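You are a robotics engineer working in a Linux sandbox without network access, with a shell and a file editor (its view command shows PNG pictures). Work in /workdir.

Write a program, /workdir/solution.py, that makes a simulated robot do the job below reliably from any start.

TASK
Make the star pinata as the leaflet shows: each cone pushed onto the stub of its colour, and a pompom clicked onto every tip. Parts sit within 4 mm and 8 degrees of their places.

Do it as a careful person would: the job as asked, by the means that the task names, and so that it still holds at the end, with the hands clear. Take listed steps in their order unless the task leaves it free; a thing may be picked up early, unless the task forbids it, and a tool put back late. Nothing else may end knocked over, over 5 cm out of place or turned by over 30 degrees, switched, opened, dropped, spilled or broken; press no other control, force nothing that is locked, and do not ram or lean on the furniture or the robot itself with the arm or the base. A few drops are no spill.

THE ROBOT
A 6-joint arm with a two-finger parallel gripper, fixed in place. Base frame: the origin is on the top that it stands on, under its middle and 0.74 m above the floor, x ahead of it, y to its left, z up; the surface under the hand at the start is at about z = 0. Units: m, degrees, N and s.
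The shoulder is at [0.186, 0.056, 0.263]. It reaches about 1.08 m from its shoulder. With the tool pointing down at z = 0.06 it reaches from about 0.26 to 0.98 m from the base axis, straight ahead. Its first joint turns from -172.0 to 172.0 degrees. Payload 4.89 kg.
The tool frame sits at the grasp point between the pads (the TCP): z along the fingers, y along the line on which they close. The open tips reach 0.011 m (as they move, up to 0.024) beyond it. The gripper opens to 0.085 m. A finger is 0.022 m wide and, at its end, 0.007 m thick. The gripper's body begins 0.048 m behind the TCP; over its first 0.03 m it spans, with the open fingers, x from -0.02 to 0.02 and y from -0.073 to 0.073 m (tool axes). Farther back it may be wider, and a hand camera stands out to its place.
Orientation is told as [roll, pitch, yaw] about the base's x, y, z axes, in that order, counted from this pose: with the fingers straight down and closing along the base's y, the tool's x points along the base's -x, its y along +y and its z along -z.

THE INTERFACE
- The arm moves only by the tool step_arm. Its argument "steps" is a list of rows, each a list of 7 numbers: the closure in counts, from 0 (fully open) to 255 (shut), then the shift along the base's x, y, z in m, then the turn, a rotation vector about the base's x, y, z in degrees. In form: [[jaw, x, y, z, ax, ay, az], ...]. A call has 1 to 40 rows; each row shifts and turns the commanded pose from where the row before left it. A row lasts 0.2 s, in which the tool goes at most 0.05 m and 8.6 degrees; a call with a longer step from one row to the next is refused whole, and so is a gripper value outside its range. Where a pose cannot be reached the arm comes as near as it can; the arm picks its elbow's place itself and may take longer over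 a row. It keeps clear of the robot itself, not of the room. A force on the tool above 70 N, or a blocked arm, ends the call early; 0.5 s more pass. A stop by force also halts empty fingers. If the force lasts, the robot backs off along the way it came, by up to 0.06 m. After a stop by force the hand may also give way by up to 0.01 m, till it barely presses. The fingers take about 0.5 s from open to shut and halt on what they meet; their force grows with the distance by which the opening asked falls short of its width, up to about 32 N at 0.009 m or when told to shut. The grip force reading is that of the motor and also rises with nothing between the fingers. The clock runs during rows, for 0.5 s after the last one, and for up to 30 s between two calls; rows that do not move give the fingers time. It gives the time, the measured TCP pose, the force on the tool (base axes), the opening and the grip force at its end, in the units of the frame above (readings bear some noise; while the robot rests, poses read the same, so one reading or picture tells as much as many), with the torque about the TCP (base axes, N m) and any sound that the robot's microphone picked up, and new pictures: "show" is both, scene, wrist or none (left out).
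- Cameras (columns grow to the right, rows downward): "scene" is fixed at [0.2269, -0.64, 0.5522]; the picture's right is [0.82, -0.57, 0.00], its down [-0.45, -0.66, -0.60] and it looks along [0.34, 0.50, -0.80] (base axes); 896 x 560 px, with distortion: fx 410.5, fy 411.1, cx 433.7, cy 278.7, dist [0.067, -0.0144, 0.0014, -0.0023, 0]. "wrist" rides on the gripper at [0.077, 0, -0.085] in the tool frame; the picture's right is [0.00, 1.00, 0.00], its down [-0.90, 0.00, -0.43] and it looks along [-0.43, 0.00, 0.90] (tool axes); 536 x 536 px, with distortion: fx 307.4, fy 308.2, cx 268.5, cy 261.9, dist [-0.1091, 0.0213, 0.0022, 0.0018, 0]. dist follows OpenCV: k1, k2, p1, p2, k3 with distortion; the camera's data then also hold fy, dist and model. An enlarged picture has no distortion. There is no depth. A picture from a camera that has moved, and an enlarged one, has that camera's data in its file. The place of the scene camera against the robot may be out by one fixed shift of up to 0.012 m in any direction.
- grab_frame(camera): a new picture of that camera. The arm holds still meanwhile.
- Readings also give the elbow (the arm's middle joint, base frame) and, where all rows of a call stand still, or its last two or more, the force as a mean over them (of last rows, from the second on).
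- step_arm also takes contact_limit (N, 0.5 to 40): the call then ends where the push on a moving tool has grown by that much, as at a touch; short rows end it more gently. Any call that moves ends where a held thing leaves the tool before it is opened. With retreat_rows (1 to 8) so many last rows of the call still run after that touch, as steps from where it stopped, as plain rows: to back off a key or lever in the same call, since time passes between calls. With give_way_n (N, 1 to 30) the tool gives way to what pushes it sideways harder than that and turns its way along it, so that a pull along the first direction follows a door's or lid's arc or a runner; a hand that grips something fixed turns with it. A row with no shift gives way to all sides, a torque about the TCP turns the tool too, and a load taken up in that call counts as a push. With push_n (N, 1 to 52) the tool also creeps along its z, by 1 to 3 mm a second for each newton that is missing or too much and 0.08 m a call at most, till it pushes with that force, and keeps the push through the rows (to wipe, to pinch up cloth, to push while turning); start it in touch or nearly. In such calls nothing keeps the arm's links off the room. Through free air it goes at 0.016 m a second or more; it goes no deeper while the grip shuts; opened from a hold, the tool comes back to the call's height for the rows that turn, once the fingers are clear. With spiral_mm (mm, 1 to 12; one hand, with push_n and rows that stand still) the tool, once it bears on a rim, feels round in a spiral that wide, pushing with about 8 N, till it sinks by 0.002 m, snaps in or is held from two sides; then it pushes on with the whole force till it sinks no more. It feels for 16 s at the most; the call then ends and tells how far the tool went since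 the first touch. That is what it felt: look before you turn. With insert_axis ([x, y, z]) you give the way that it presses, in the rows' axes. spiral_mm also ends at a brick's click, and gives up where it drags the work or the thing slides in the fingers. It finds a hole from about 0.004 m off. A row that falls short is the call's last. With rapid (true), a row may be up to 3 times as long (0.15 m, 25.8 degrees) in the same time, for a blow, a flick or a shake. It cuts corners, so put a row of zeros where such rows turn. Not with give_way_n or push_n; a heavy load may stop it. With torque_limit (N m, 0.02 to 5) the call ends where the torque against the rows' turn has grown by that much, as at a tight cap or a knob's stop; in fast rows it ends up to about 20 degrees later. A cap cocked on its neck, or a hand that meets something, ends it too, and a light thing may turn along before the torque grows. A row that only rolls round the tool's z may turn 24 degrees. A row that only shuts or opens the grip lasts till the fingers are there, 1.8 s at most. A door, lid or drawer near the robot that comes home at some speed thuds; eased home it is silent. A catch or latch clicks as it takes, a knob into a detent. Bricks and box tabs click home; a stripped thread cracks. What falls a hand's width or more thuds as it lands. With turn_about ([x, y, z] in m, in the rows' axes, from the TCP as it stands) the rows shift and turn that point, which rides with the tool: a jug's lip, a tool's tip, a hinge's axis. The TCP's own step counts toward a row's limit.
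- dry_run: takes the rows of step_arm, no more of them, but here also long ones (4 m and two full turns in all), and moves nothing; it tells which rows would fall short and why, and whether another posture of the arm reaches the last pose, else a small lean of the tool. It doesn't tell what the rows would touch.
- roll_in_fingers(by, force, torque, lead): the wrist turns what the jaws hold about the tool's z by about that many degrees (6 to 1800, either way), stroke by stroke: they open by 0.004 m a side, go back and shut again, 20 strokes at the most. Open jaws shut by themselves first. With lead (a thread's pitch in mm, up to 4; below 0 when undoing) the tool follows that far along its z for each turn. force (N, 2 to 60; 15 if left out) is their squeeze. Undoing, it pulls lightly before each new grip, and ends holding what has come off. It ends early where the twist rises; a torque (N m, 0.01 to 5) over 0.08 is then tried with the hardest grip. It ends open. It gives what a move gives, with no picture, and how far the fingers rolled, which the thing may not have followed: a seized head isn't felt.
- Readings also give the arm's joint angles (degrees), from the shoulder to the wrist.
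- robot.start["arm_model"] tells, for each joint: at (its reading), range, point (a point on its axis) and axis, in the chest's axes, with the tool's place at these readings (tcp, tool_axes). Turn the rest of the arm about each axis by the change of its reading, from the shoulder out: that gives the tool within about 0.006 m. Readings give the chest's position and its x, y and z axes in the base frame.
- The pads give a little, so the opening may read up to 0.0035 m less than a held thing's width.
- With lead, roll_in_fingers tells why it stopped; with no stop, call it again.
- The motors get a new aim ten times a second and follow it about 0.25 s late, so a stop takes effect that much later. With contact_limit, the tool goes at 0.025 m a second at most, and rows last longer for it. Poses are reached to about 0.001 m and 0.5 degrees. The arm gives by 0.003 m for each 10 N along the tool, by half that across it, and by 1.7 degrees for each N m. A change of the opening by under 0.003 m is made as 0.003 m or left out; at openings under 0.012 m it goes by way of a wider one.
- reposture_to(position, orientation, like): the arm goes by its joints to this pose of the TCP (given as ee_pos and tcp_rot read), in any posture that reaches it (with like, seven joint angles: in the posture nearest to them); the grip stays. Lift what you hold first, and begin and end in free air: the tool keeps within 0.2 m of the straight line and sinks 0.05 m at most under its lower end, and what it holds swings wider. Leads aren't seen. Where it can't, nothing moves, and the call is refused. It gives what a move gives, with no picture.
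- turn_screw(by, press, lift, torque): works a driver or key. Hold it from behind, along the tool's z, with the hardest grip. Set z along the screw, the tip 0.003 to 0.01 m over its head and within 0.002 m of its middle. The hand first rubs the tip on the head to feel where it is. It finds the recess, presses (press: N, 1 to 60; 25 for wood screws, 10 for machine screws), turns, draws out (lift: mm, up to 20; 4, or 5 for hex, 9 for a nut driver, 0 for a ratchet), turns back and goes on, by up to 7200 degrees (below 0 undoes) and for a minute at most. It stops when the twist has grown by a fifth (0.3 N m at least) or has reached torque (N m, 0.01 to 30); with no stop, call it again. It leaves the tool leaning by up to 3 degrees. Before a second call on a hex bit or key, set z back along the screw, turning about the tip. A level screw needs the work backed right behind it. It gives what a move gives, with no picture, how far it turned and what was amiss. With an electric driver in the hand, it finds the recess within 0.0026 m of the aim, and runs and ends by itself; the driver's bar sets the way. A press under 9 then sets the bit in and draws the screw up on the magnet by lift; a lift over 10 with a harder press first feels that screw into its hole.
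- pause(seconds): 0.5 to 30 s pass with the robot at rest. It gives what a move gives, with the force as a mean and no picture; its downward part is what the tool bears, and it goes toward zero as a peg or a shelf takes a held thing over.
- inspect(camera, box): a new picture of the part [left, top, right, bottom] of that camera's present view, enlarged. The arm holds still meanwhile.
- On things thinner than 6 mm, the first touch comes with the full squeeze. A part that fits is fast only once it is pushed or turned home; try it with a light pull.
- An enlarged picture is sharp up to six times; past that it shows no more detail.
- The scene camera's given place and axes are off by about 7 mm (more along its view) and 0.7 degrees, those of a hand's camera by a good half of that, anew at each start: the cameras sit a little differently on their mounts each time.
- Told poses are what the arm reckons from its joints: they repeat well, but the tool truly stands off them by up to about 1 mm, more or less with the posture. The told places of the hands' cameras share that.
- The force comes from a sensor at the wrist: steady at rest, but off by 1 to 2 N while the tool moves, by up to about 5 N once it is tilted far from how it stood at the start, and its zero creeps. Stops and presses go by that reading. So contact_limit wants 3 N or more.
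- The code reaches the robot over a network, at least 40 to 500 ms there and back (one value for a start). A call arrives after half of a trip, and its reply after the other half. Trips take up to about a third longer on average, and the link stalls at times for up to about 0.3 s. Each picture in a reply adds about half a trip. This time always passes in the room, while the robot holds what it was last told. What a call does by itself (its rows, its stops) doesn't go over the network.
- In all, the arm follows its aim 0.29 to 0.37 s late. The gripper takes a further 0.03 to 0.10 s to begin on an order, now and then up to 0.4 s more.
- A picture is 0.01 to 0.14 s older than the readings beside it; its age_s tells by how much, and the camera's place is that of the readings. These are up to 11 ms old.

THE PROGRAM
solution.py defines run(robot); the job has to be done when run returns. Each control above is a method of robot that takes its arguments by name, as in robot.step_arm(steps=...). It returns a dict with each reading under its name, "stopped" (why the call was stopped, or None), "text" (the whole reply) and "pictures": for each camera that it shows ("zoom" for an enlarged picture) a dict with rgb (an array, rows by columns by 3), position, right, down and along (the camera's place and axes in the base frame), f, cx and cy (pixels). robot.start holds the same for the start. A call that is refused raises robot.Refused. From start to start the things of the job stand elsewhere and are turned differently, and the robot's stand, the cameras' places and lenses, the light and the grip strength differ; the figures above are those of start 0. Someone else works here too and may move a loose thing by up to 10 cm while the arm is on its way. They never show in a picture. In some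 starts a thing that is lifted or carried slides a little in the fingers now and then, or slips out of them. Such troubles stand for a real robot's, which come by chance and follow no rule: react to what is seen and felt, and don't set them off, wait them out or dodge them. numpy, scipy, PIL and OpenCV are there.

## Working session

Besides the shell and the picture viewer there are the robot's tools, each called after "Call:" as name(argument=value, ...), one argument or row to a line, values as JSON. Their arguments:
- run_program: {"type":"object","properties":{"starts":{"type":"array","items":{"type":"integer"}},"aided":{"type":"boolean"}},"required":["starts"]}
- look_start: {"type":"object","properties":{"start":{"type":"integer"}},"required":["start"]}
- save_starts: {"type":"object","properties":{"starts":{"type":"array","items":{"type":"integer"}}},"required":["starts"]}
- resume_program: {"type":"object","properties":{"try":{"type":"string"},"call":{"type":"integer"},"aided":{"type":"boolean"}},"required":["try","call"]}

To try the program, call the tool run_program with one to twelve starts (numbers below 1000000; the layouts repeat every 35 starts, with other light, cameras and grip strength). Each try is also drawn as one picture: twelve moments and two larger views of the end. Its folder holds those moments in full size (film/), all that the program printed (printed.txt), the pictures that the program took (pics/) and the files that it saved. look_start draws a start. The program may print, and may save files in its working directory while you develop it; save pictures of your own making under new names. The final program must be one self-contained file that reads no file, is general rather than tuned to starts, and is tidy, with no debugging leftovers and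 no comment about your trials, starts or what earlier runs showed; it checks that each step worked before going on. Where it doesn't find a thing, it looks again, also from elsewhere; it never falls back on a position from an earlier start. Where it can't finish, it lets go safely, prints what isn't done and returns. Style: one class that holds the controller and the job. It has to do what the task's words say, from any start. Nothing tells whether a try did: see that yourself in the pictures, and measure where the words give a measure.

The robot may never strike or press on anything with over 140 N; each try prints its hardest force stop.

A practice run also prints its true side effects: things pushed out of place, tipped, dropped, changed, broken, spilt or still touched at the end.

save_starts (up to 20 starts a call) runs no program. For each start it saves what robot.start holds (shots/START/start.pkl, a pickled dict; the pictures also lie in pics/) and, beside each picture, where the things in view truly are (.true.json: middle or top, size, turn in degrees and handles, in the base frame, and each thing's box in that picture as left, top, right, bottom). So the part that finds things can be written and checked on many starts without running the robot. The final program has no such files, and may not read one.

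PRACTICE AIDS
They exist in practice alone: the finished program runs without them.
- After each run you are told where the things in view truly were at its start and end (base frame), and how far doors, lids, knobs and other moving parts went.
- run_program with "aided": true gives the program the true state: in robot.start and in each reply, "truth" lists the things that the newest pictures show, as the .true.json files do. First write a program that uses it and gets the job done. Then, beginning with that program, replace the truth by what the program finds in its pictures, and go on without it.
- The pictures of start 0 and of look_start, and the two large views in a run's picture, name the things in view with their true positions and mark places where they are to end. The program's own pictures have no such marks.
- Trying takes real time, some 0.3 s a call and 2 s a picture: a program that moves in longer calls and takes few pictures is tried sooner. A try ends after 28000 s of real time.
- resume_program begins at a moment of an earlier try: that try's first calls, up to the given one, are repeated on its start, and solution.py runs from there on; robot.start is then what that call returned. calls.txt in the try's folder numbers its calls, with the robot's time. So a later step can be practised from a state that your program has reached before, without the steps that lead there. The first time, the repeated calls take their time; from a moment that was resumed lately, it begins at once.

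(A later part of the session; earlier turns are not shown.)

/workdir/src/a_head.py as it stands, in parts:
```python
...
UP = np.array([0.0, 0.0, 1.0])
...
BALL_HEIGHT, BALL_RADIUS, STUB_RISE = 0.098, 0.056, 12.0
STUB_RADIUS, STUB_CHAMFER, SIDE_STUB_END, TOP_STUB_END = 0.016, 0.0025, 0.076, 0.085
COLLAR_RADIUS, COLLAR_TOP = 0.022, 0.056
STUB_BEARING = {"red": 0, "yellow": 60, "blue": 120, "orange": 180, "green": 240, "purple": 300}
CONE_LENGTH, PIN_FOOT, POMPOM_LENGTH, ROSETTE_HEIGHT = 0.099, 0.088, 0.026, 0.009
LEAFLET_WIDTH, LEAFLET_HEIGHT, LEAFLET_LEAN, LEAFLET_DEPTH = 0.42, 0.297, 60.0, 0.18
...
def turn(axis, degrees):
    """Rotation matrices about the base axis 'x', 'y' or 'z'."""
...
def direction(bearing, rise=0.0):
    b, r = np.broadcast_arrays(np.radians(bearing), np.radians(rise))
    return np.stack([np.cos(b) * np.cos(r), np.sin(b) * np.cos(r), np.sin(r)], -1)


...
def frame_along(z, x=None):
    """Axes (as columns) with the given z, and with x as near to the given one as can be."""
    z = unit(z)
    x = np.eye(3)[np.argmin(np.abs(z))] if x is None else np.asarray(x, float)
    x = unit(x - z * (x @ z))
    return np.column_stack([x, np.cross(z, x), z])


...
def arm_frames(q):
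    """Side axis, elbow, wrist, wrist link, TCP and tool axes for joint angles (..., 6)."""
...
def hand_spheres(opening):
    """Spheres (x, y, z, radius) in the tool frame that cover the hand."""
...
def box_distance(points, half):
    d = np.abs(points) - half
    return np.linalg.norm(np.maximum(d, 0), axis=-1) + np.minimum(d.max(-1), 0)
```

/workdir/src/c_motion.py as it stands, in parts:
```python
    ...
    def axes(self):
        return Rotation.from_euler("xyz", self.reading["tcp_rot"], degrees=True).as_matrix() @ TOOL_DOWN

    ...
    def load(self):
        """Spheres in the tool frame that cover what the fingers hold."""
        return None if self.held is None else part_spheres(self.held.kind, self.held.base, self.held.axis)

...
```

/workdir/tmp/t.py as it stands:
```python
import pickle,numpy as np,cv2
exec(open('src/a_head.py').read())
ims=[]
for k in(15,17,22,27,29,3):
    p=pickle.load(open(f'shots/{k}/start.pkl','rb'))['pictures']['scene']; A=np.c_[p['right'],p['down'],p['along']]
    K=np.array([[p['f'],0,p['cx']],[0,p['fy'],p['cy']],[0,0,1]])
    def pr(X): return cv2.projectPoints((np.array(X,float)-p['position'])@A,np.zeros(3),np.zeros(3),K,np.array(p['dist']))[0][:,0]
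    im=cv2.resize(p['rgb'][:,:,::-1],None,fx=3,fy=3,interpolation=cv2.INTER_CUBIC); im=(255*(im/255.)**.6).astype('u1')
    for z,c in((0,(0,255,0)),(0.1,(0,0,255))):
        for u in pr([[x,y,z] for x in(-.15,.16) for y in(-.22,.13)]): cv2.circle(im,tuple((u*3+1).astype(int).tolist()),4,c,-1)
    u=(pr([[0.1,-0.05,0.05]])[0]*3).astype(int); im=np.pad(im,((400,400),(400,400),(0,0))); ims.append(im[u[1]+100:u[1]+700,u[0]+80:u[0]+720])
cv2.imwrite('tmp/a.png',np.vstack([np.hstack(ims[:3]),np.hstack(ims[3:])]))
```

View /workdir/tmp/a.png

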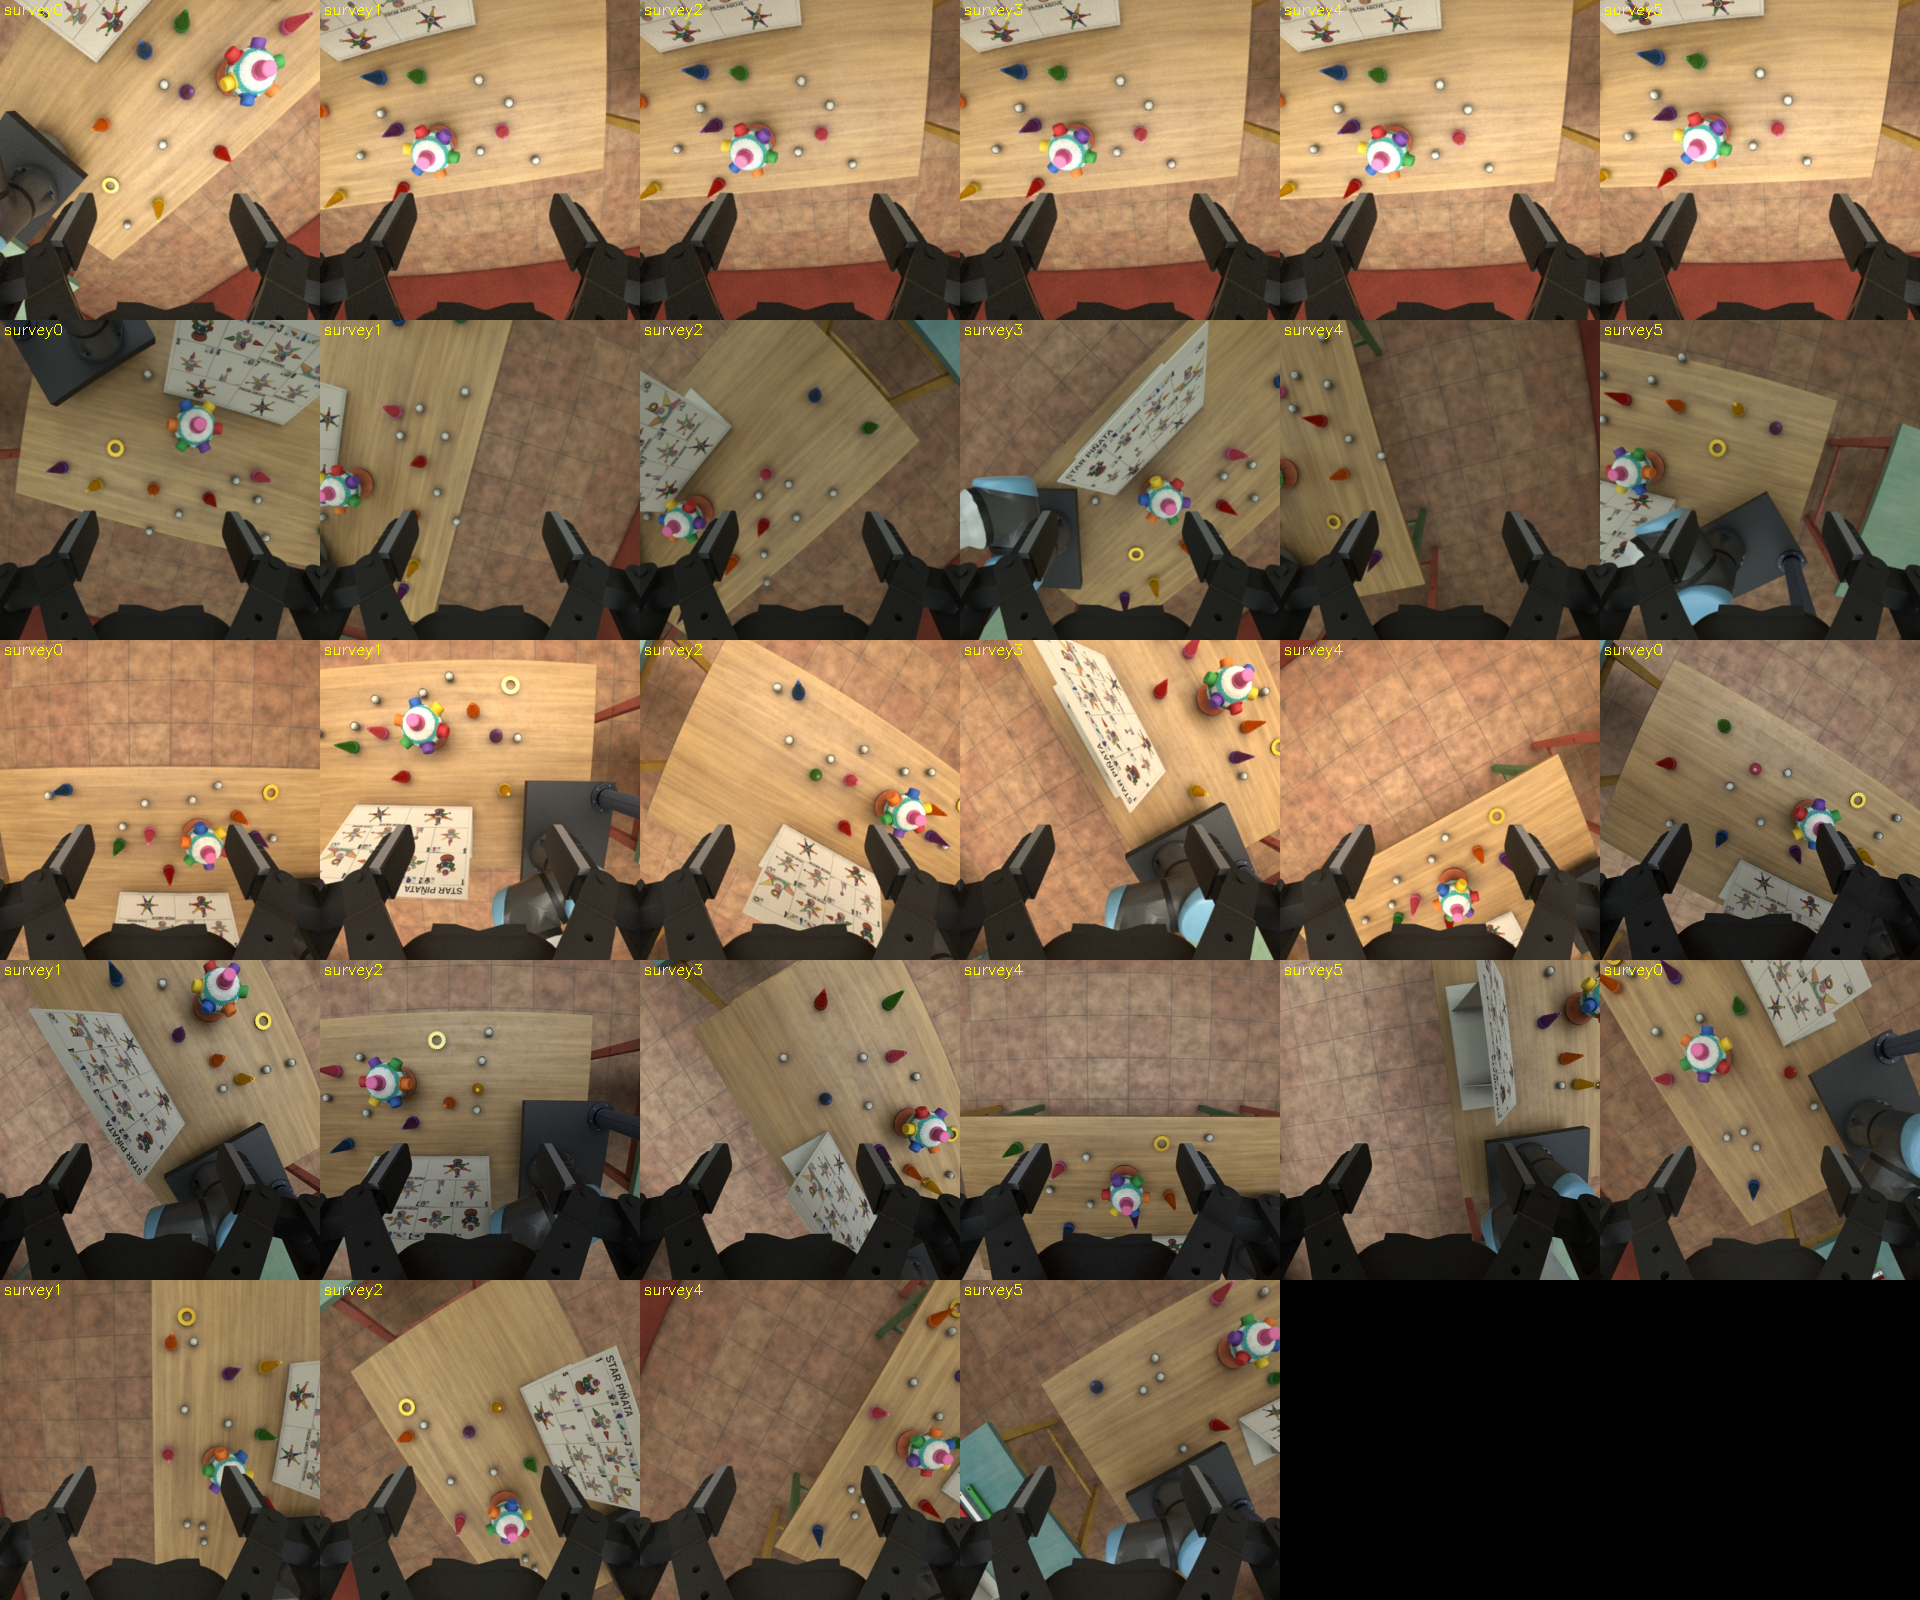

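```bash
cd /workdir; sed -i 's/(400,400),(400,400)/(400,1400),(400,1400)/; s/ims.append(im\[u\[1\]+100:u\[1\]+700,u\[0\]+80:u\[0\]+720\])/ims.append(cv2.resize(im[max(u[1],0):max(u[1],0)+800,max(u[0],0):max(u[0],0)+800],(450,450),interpolation=cv2.INTER_AREA))/' tmp/t.py; python tmp/t.py && echo ok
```

```text
ok
```

View /workdir/tmp/a.png

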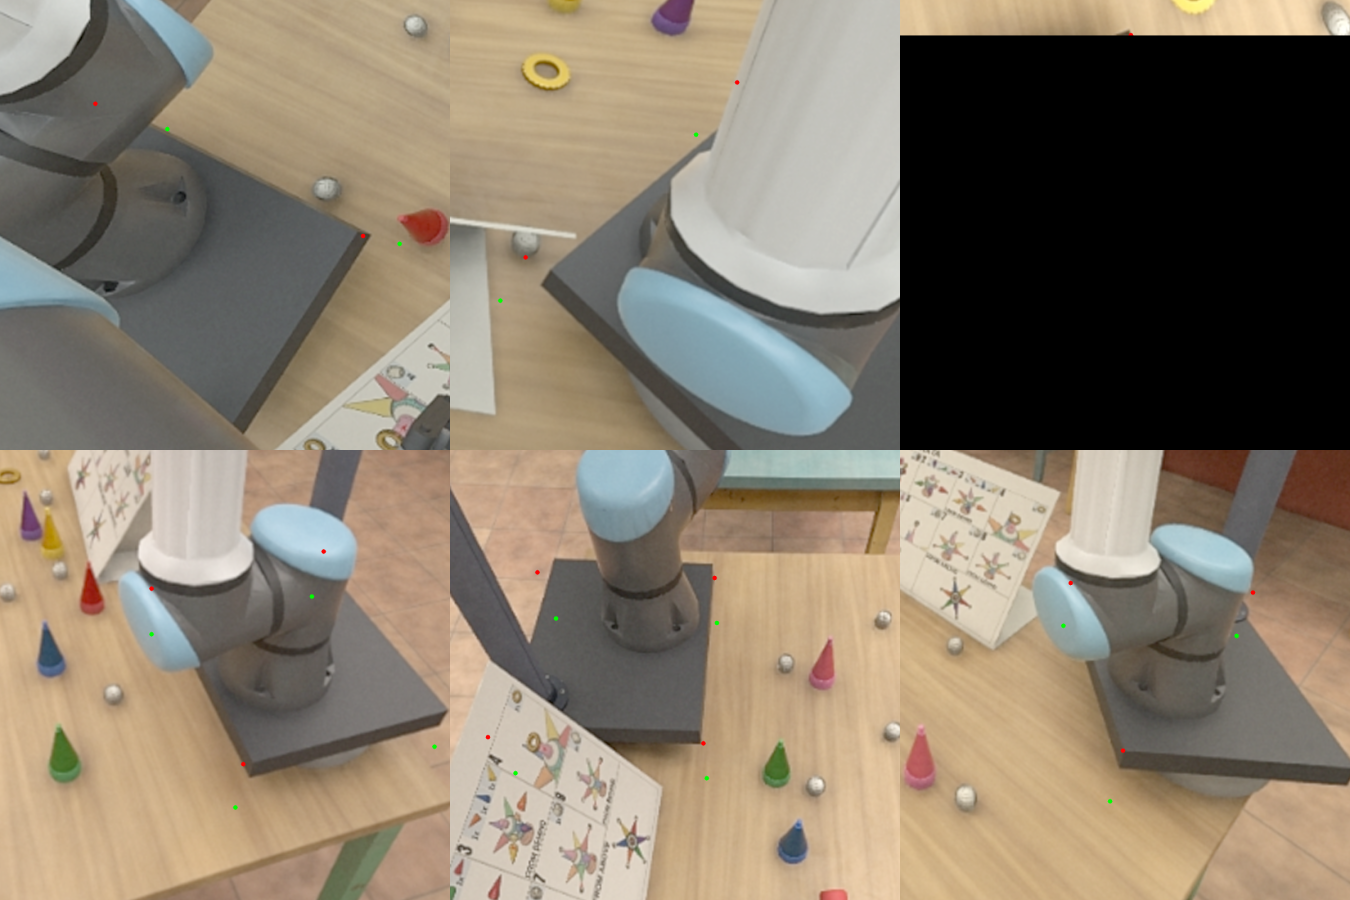

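```bash
cd /workdir; cat > tmp/t.py <<'E'
import pickle,numpy as np
exec(open('src/a_head.py').read())
np.set_printoptions(suppress=True,precision=3,linewidth=170)
ok,bad=pickle.load(open('tmp/selfcol.pkl','rb')); H=hand_spheres(.085)
def pts(q):
    f=arm_frames(q); return f[4][:,None]+H[:,:3]@f[5].transpose(0,2,1)
A=pts(ok); B=pts(bad); r=H[:,3]
def slab(P,lo,hi): lo=np.array(lo);hi=np.array(hi); return (box_distance(P-(lo+hi)/2,(hi-lo)/2)-r).min(1)
near=slab(B,[-.155,-.225,-.01],[.165,.135,.103])<0.005
for lo,hi in(([-.15,-.22,-.01],[.16,.13,.1]),([-.15,-.22,.08],[.16,.13,.1]),([-.13,-.21,.08],[.15,.12,.1]),([-.13,-.21,.08],[.16,.10,.1])):
    a=slab(A,lo,hi); b=slab(B[near],lo,hi); print(np.sort(a)[:8],np.sort(b)[::-1])
for P in B[near]:
    d=box_distance(P-[.005,-.045,.09],np.array([.155,.175,.01]))-r; i=d.argmin(); print(P[i],r[i].round(3),d[i].round(3),end=' | ')
print(); a=slab(A,[-.15,-.22,.08],[.16,.13,.1])
for P in A[np.argsort(a)[:12]]:
    d=box_distance(P-[.005,-.045,.09],np.array([.155,.175,.01]))-r; i=d.argmin(); print(P[i],r[i].round(3),d[i].round(3),end=' | ')
E
python tmp/t.py
```

```text
[-0.013 -0.012 -0.01  -0.007 -0.007 -0.006 -0.006 -0.006] [-0.004 -0.004 -0.005 -0.008 -0.009 -0.01  -0.012 -0.012 -0.013 -0.014 -0.014 -0.014 -0.014 -0.017 -0.018 -0.018 -0.021 -0.024 -0.025 -0.028]
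[-0.01  -0.006 -0.006 -0.005 -0.005 -0.004 -0.004 -0.003] [ 0.005  0.004 -0.004 -0.008 -0.008 -0.009 -0.009 -0.009 -0.009 -0.01  -0.01  -0.012 -0.013 -0.013 -0.014 -0.014 -0.014 -0.014 -0.015 -0.017]
[0.    0.001 0.003 0.004 0.004 0.004 0.005 0.005] [ 0.013  0.01   0.006  0.002  0.002 -0.001 -0.001 -0.002 -0.002 -0.003 -0.004 -0.004 -0.004 -0.004 -0.004 -0.005 -0.008 -0.008 -0.008 -0.009]
[-0.01  -0.006 -0.006 -0.005 -0.003 -0.003 -0.002 -0.001] [ 0.025  0.016  0.012  0.01   0.004  0.003 -0.002 -0.004 -0.005 -0.005 -0.008 -0.008 -0.009 -0.009 -0.009 -0.01  -0.011 -0.012 -0.015 -0.017]
[ 0.158 -0.085  0.081] 0.007 -0.009 | [ 0.149 -0.115  0.091] 0.007 -0.017 | [0.157 0.11  0.082] 0.007 -0.009 | [0.113 0.131 0.087] 0.014 -0.013 | [0.164 0.063 0.096] 0.014 -0.01 | [-0.126  0.141  0.08 ] 0.025 -0.014 | [ 0.159 -0.164  0.098] 0.007 -0.008 | [0.16  0.114 0.082] 0.014 -0.014 | [0.154 0.11  0.09 ] 0.007 -0.014 | [0.162 0.015 0.086] 0.014 -0.012 | [0.157 0.102 0.093] 0.007 -0.01 | [0.05  0.133 0.081] 0.007 -0.004 | [ 0.153 -0.182  0.098] 0.007 -0.009 | [ 0.063 -0.213  0.092] 0.007 -0.014 | [ 0.148 -0.207  0.095] 0.007 -0.013 | [0.162 0.084 0.078] 0.01 -0.008 | [ 0.158 -0.167  0.087] 0.007 -0.009 | [ 0.004 -0.23   0.074] 0.007 0.005 | [0.17  0.069 0.104] 0.007 0.004 | [ 0.159 -0.023  0.097] 0.014 -0.015 | 
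[ 0.158 -0.132  0.097] 0.007 -0.01 | [ 0.161 -0.195  0.101] 0.007 -0.006 | [0.161 0.061 0.088] 0.007 -0.006 | [ 0.162 -0.177  0.084] 0.007 -0.005 | [-0.068  0.132  0.108] 0.014 -0.005 | [ 0.168 -0.224  0.077] 0.014 -0.004 | [ 0.151 -0.223  0.098] 0.007 -0.004 | [ 0.156 -0.222  0.073] 0.01 -0.003 | [ 0.168 -0.204  0.096] 0.011 -0.003 | [ 0.163 -0.099  0.076] 0.007 -0.003 | [ 0.161 -0.232  0.09 ] 0.014 -0.002 | [ 0.169 -0.222  0.101] 0.011 -0.002 | 
```

```bash
cd /workdir
cat > tmp/dev.py <<'E'
import pickle,glob,sys,time,numpy as np,cv2
np.set_printoptions(suppress=True,precision=4,linewidth=170)
L=pickle.load(open('/workdir/tmp/layouts.pkl','rb'))
def proj(p,X):
    A=np.c_[p['right'],p['down'],p['along']]; d=(np.array(X,float).reshape(-1,3)-p['position'])@A
    K=np.array([[p['f'],0,p['cx']],[0,p.get('fy',p['f']),p['cy']],[0,0,1]])
    u=cv2.projectPoints(d,np.zeros(3),np.zeros(3),K,np.array(p.get('dist',[0]*5),float))[0][:,0]
    u[(d[:,2]<0.01)|(np.abs(d[:,:2]).max(1)>1.2*d[:,2])]=-99; return u
E
cat > tmp/t.py <<'E'
exec(open('tmp/dev.py').read())
def uv(c): c=c+4.; return np.stack([np.log(c[...,0]/c[...,1]),np.log(c[...,2]/c[...,1])],-1)
def samp(p,X):
    u=np.round(proj(p,X)).astype(int); u=u[(u>=0).all(1)&(u<536).all(1)]; return p['rgb'][u[:,1],u[:,0]].astype(float)
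for k in range(35):
    d=pickle.load(open(f'shots/{k}/start.pkl','rb')); p=d['pictures']['wrist']; t=np.array(d['ee_pos'])*[1,1,0]
    g=np.mgrid[-.15:.151:.01,-.15:.151:.01,0:1].reshape(3,-1).T; c=samp(p,t+g); f=uv(c); m=(f[:,0]>0.05)&(f[:,0]<.45)&(f[:,1]<-.2)&(f[:,1]>-.6)&(c.max(1)>50)
    P=np.array([x['centre'] for x in L[k]])*[1,1,0]; c2=samp(p,(P[:,None]+[[.035,0,0],[0,.035,0],[-.035,0,0],[0,-.035,0]]).reshape(-1,3)); c2=c2[c2.max(1)>70]
    print(k,'%.2f'%m.mean(),uv(np.median(c[m],0)).round(2),int(np.median(c[m,1])),uv(np.median(c2,0)).round(2) if len(c2)>5 else None,end='\n' if k%2 else '   |   ')
E
python tmp/t.py
```

```text
0 0.91 [ 0.18 -0.31] 167 [ 0.18 -0.34]   |   1 0.84 [ 0.21 -0.36] 140 [ 0.21 -0.37]
2 0.75 [ 0.2  -0.36] 131 [ 0.2  -0.32]   |   3 0.83 [ 0.21 -0.41] 114 [ 0.27 -0.47]
4 0.99 [ 0.19 -0.31] 141 [ 0.17 -0.31]   |   5 0.70 [ 0.24 -0.33] 104 [ 0.19 -0.39]
6 0.99 [ 0.26 -0.31] 122 [ 0.24 -0.43]   |   7 0.96 [ 0.25 -0.36] 125 [ 0.25 -0.4 ]
8 0.81 [ 0.14 -0.26] 134 [ 0.17 -0.3 ]   |   9 0.67 [ 0.19 -0.39] 118 [ 0.17 -0.32]
10 0.96 [ 0.31 -0.34] 121 [ 0.29 -0.41]   |   11 0.94 [ 0.26 -0.35] 130 [ 0.28 -0.33]
12 0.59 [ 0.21 -0.39] 131 [ 0.22 -0.39]   |   13 0.53 [ 0.23 -0.41] 110 [ 0.24 -0.41]
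14 1.00 [ 0.18 -0.31] 164 [ 0.19 -0.34]   |   15 0.43 [ 0.18 -0.31] 124 [ 0.18 -0.34]
16 0.81 [ 0.15 -0.27] 172 [ 0.18 -0.37]   |   17 0.93 [ 0.15 -0.32] 117 [ 0.18 -0.3 ]
18 0.25 [ 0.17 -0.26] 108 [ 0.17 -0.32]   |   19 0.74 [ 0.24 -0.3 ] 97 [ 0.17 -0.4 ]
20 0.58 [ 0.21 -0.37] 122 [ 0.2  -0.36]   |   21 0.77 [ 0.24 -0.35] 119 [ 0.22 -0.3 ]
22 0.43 [ 0.18 -0.28] 190 [ 0.2  -0.35]   |   23 0.97 [ 0.22 -0.38] 122 [ 0.23 -0.39]
24 0.58 [ 0.17 -0.29] 169 [ 0.18 -0.35]   |   25 0.70 [ 0.19 -0.33] 114 [ 0.17 -0.35]
26 0.84 [ 0.23 -0.38] 130 [ 0.23 -0.4 ]   |   27 0.68 [ 0.24 -0.37] 146 [ 0.24 -0.39]
28 0.95 [ 0.19 -0.3 ] 119 [ 0.17 -0.27]   |   29 0.98 [ 0.27 -0.33] 172 [ 0.28 -0.38]
30 0.93 [ 0.24 -0.37] 182 [ 0.25 -0.39]   |   31 0.36 [ 0.19 -0.31] 107 [ 0.18 -0.31]
32 0.69 [ 0.17 -0.3 ] 128 [ 0.19 -0.28]   |   33 0.91 [ 0.16 -0.34] 134 [ 0.17 -0.33]
34 0.88 [ 0.2  -0.32] 153 [ 0.22 -0.35]   |   
```

```bash
cd /workdir; cat > src/b_vision.py <<'E'
def lathe(profile):
    """A solid of revolution about z, as rings of points. The solid fills the room between successive rings."""
    heights, radii = np.array(profile, float).T
    along = np.concatenate([[0.0], np.cumsum(np.hypot(np.diff(heights), np.diff(radii)))])
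    stations = np.union1d(along, np.arange(0, along[-1], 0.012))
    return np.array([np.interp(s, along, radii) * direction(np.arange(0, 360, 7.5)) + np.interp(s, along, heights) * UP
                     for s in stations])


def leaflet_shape():
    """The board and its stand, from the middle of the board's lower edge."""
    top = LEAFLET_HEIGHT * direction(90, LEAFLET_LEAN)
    board = [[(x, 0, 0), (x, 0.003, 0), (x, top[1] + 0.003, top[2]), (x, top[1], top[2])]
             for x in (-LEAFLET_WIDTH / 2, LEAFLET_WIDTH / 2)]
    stand = [[(x, 0, 0), (x, 0.17, 0), (x, 0.17, 0.002), (x, 0.002, 0.002)] for x in (-0.15, 0.15)]
    return np.array(board, float), np.array(stand, float)


CONE_PROFILE = [(0.0, 0.0203), (0.022, 0.0205), (0.0226, 0.0197), (0.089, 0.0045)]
SHAPES = {
    "cone": lathe(CONE_PROFILE + [(0.0891, 0.0033), (0.098, 0.0033), (CONE_LENGTH, 0.0025)]),
    "pompom": lathe([(0.0, 0.0115), (0.003, 0.0122), (0.016, 0.0125), (0.022, 0.0095), (0.027, 0.005)]),
    "rosette": np.array([[r * direction(b) + h * UP for r, h in ((0.0166, 0), (0.0265, 0), (0.0265, ROSETTE_HEIGHT),
                                                                 (0.0166, ROSETTE_HEIGHT))]
                         for b in np.linspace(0, 360, 49)]),
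    "sphere": lathe([(-BALL_RADIUS * np.cos(a), BALL_RADIUS * np.sin(a)) for a in np.linspace(0.3, 2.8, 8)]),
    "foot": lathe([(-BALL_HEIGHT, 0.05), (0.005 - BALL_HEIGHT, 0.05), (-0.05, 0.028)]),
    **{name: lathe([(COLLAR_TOP - 0.003, COLLAR_RADIUS), (COLLAR_TOP, COLLAR_RADIUS), (COLLAR_TOP + 1e-4, STUB_RADIUS),
                    (end - STUB_CHAMFER, STUB_RADIUS), (end, STUB_RADIUS - STUB_CHAMFER)])
       for name, end in (("side stub", SIDE_STUB_END), ("top stub", TOP_STUB_END))},
    **dict(zip(("board", "stand"), leaflet_shape())),
}


def piece(shape, colour, origin, axes):
    """A placed solid. Without a colour it only hides what lies behind it."""
    return Record(rings=SHAPES[shape], colour=colour, origin=np.asarray(origin, float), axes=axes)


def project(view, points):
    """Pixels of points; those behind the camera fall far outside the picture."""
    local = (points - view.eye) @ view.axes
    return view.centre + view.f * local[..., :2] / np.maximum(local[..., 2:], 1e-3)


def rays(view, pixels):
    flat = (np.asarray(pixels, float) - view.centre) / view.f
    return np.concatenate([flat, np.ones(flat.shape[:-1] + (1,))], -1) @ view.axes.T


def sample(image, pixels, outside=0):
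    """The values of an image at pixels."""
    x, y = np.moveaxis(np.rint(np.clip(pixels, -1, 1e4)).astype(int), -1, 0)
    inside = (x >= 0) & (y >= 0) & (x < image.shape[1]) & (y < image.shape[0])
    return np.where(inside, image[y * inside, x * inside], outside)


def silhouette(view, solid):
    mask = np.zeros(view.rgb.shape[:2], np.uint8)
    points = solid.origin + solid.rings @ solid.axes.T
    ahead = (((points - view.eye) @ view.axes[:, 2]) > 0.005).all(1)
    rings = np.rint(16 * np.clip(project(view, points), -2e4, 2e4)).astype(np.int32)
    for k in np.flatnonzero(ahead[1:] & ahead[:-1]):
        cv2.fillConvexPoly(mask, cv2.convexHull(np.vstack(rings[k:k + 2])), 1, shift=4)
    return mask
E
cat > tmp/t.py <<'E'
exec(open('tmp/dev.py').read()); exec(open('src/a_head.py').read()); exec(open('src/b_vision.py').read())
import matplotlib
E
python tmp/t.py; cat >> tmp/dev.py <<'E'
def raw_view(p):
    rgb=p['rgb']; f=p['f']; c=np.array([p['cx'],p['cy']])
    if 'dist' in p:
        K=np.array([[p['f'],0,p['cx']],[0,p['fy'],p['cy']],[0,0,1]]); f=0.92*f; N=np.array([[f,0,c[0]],[0,f,c[1]],[0,0,1]])
        rgb=cv2.undistort(rgb,K,np.array(p['dist'],float),None,N)
    return Record(rgb=rgb,f=f,centre=c,eye=np.array(p['position']),axes=np.c_[p['right'],p['down'],p['along']])
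def truth_pieces(T):
    out=[]
    for t in T:
        c=np.array(t['centre']); n=t['name'].split()
        if n[-1]=='ball':
            c[2]=BALL_HEIGHT; A=turn('z',t['yaw']); out+=[piece('sphere',None,c,A),piece('foot','foot',c,A),piece('top stub','pink stub',c,A)]+[piece('side stub',k+' stub',c,A@frame_along(direction(b,STUB_RISE))) for k,b in STUB_BEARING.items()]
        elif len(n)>1: out.append(piece(n[1],n[0],c*[1,1,0],np.eye(3)))
    return out
E
cat > tmp/t.py <<'E'
exec(open('tmp/dev.py').read()); exec(open('src/a_head.py').read()); exec(open('src/b_vision.py').read())
S={}
for st in(22,17,30,8,15):
  for fn in sorted(glob.glob(f'runs/016_start{st}/[soc]*.pkl')):
    p,r,_=pickle.load(open(fn,'rb')); v=raw_view(p); P=truth_pieces(L[st]); lab=np.full((536,536),-1)
    P.sort(key=lambda s:-np.linalg.norm(s.origin+s.axes@s.rings.mean((0,1))-v.eye))
    for i,s in enumerate(P): lab[silhouette(v,s)>0]=i
    im=cv2.GaussianBlur(v.rgb.astype('f4'),(0,0),.8); zoom='cal' in fn
    if not zoom: lab[310:]=-1
    for i,s in enumerate(P):
        k=17 if zoom else 5
        m=cv2.erode((lab==i).astype('u1'),np.ones((k,k),'u1'))>0
        if s.colour and m.any(): S.setdefault(s.colour,{}).setdefault(st,[]).append(im[m])
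        if s.colour=='white' and (lab==i).any():
            ring=(cv2.dilate((lab==i).astype('u1'),np.ones((k*3,k*3),'u1'))>0)&~(cv2.dilate((lab>=0).astype('u1'),np.ones((k,k),'u1'))>0); S.setdefault('wood',{}).setdefault(st,[]).append(im[ring])
    if not zoom: S.setdefault('finger',{}).setdefault(st,[]).append(im[500:520,240:300].reshape(-1,3))
for c in S:
    print('%-12s'%c,end='')
    for st in(22,17,30,8):
        if st not in S[c]: continue
        x=np.vstack(S[c][st]); h=cv2.cvtColor(x[None]/255,cv2.COLOR_RGB2HSV)[0]; h[:,0]=(h[:,0]+100)%360-100; q=np.percentile(h,[5,50,95],axis=0)
        print('| h%4d%4d%4d s%3d%3d%3d v%3d'%(*q[:,0],*(100*q[:,1]),100*q[1,2]),end='')
    print()
E
python tmp/t.py
```

```text
red         | h   1   3   5 s 72 94 97 v 52| h   1   4  10 s 72 92 96 v 36| h   2   3  16 s 66 94 98 v 42| h   0   3  20 s 46 92 96 v 31
purple      | h -77 -36 -14 s 40 57 63 v 26| h -84 -39   8 s 28 46 58 v 22| h -59 -26  14 s 36 51 61 v 32| h -92 -53   1 s 32 58 67 v 15
foot        | h  16  17  19 s 60 67 68 v 55| h  18  19  20 s 63 65 69 v 32| h  16  17 101 s 36 71 75 v 40| h  16  18  43 s 42 64 72 v 31
blue stub   | h 217 218 219 s 56 60 64 v 75| h 216 217 218 s 64 68 71 v 43| h  30 218 219 s 33 58 62 v 59| h 174 218 220 s 37 69 73 v 44
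orange stub | h  23  25  27 s 65 73 79 v 95| h  23  24  25 s 72 76 85 v 56| h  21  22  28 s 52 78 82 v 88| h  22  23  38 s 39 74 80 v 57
yellow stub | h  46  47  51 s 68 74 80 v 91| h  48  51  51 s 73 77 81 v 58| h  38  44  50 s 54 80 87 v 85| h  38  50  51 s 47 75 86 v 57
green stub  | h 115 118 120 s 47 51 55 v 64| h 117 124 125 s 52 55 58 v 40| h  69 113 115 s 47 53 58 v 53| h  40 127 129 s 31 55 58 v 44
red stub    | h   0   1   2 s 65 70 75 v 77| h   0   0   1 s 64 68 72 v 51| h   1   2  30 s 49 72 79 v 66| h  -2   0  30 s 35 68 75 v 50
purple stub | h -89 -87 -81 s 46 49 53 v 58| h -97 -96 -90 s 49 51 53 v 43| h -82 -80 167 s 39 47 56 v 47| h -99 -97 236 s 29 54 57 v 48
pink stub   | h -27 -21 -14 s 39 50 56 v 89| h -27 -25 -17 s 47 49 55 v 62| h -17 -15   9 s 31 52 60 v 90| h -32 -28  29 s  5 49 56 v 59
yellow      | h  37  42  44 s 73 81 99 v 73| h  38  40  46 s 73 94 99 v 48| h  33  36  40 s 68 94 99 v 67| h  36  39  46 s 50 96 99 v 42
white       | h  37  46  55 s  6 13 26 v 83| h  48  73  85 s  8 10 22 v 49| h  32  38  41 s 19 23 42 v 63| h  37  83 117 s  3  5 26 v 49
wood        | h  32  33  35 s 35 39 44 v 80| h  34  37  39 s 35 39 42 v 46| h  29  31  33 s 39 47 51 v 70| h  33  35  38 s 25 34 41 v 50
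blue        | h  27 208 224 s  9 56 64 v 28| h 205 213 222 s 17 47 63 v 18| h  24 204 225 s 10 40 54 v 26| h  18 211 230 s  8 63 77 v 19
green       | h  68  95 107 s 45 71 76 v 35| h  85  99 114 s 51 76 81 v 21| h  47  95 106 s 47 68 79 v 34| h  49 102 117 s 32 74 80 v 23
pink        | h -14  -1  10 s 44 63 66 v 68| h -19  -4   1 s 51 63 65 v 46| h -10   0  18 s 52 68 70 v 57| h -19  -4  10 s 37 63 66 v 42
finger      | h  10  17  43 s 23 53 66 v 38| h  51  66  93 s  8 12 15 v 12| h  28  33  38 s 24 27 30 v 19| h  12  45  75 s  4 10 26 v  8
gold        | h  56  59  59 s 28 38 45 v 99| h  47  49  51 s 64 68 72 v 83| h  34  48  59 s 26 63 77 v 95| h  33  47  61 s 33 57 95 v 71
orange      | h  21  22  24 s 70 81 97 v 71| h  22  23  24 s 77 96 99 v 45| h  20  21  24 s 59 95 99 v 59| h  21  22  29 s 45 91 99 v 39Traceback (most recent call last):
  File "/workdir/tmp/t.py", line 2, in <module>
    import matplotlib
ModuleNotFoundError: No module named 'matplotlib'
```

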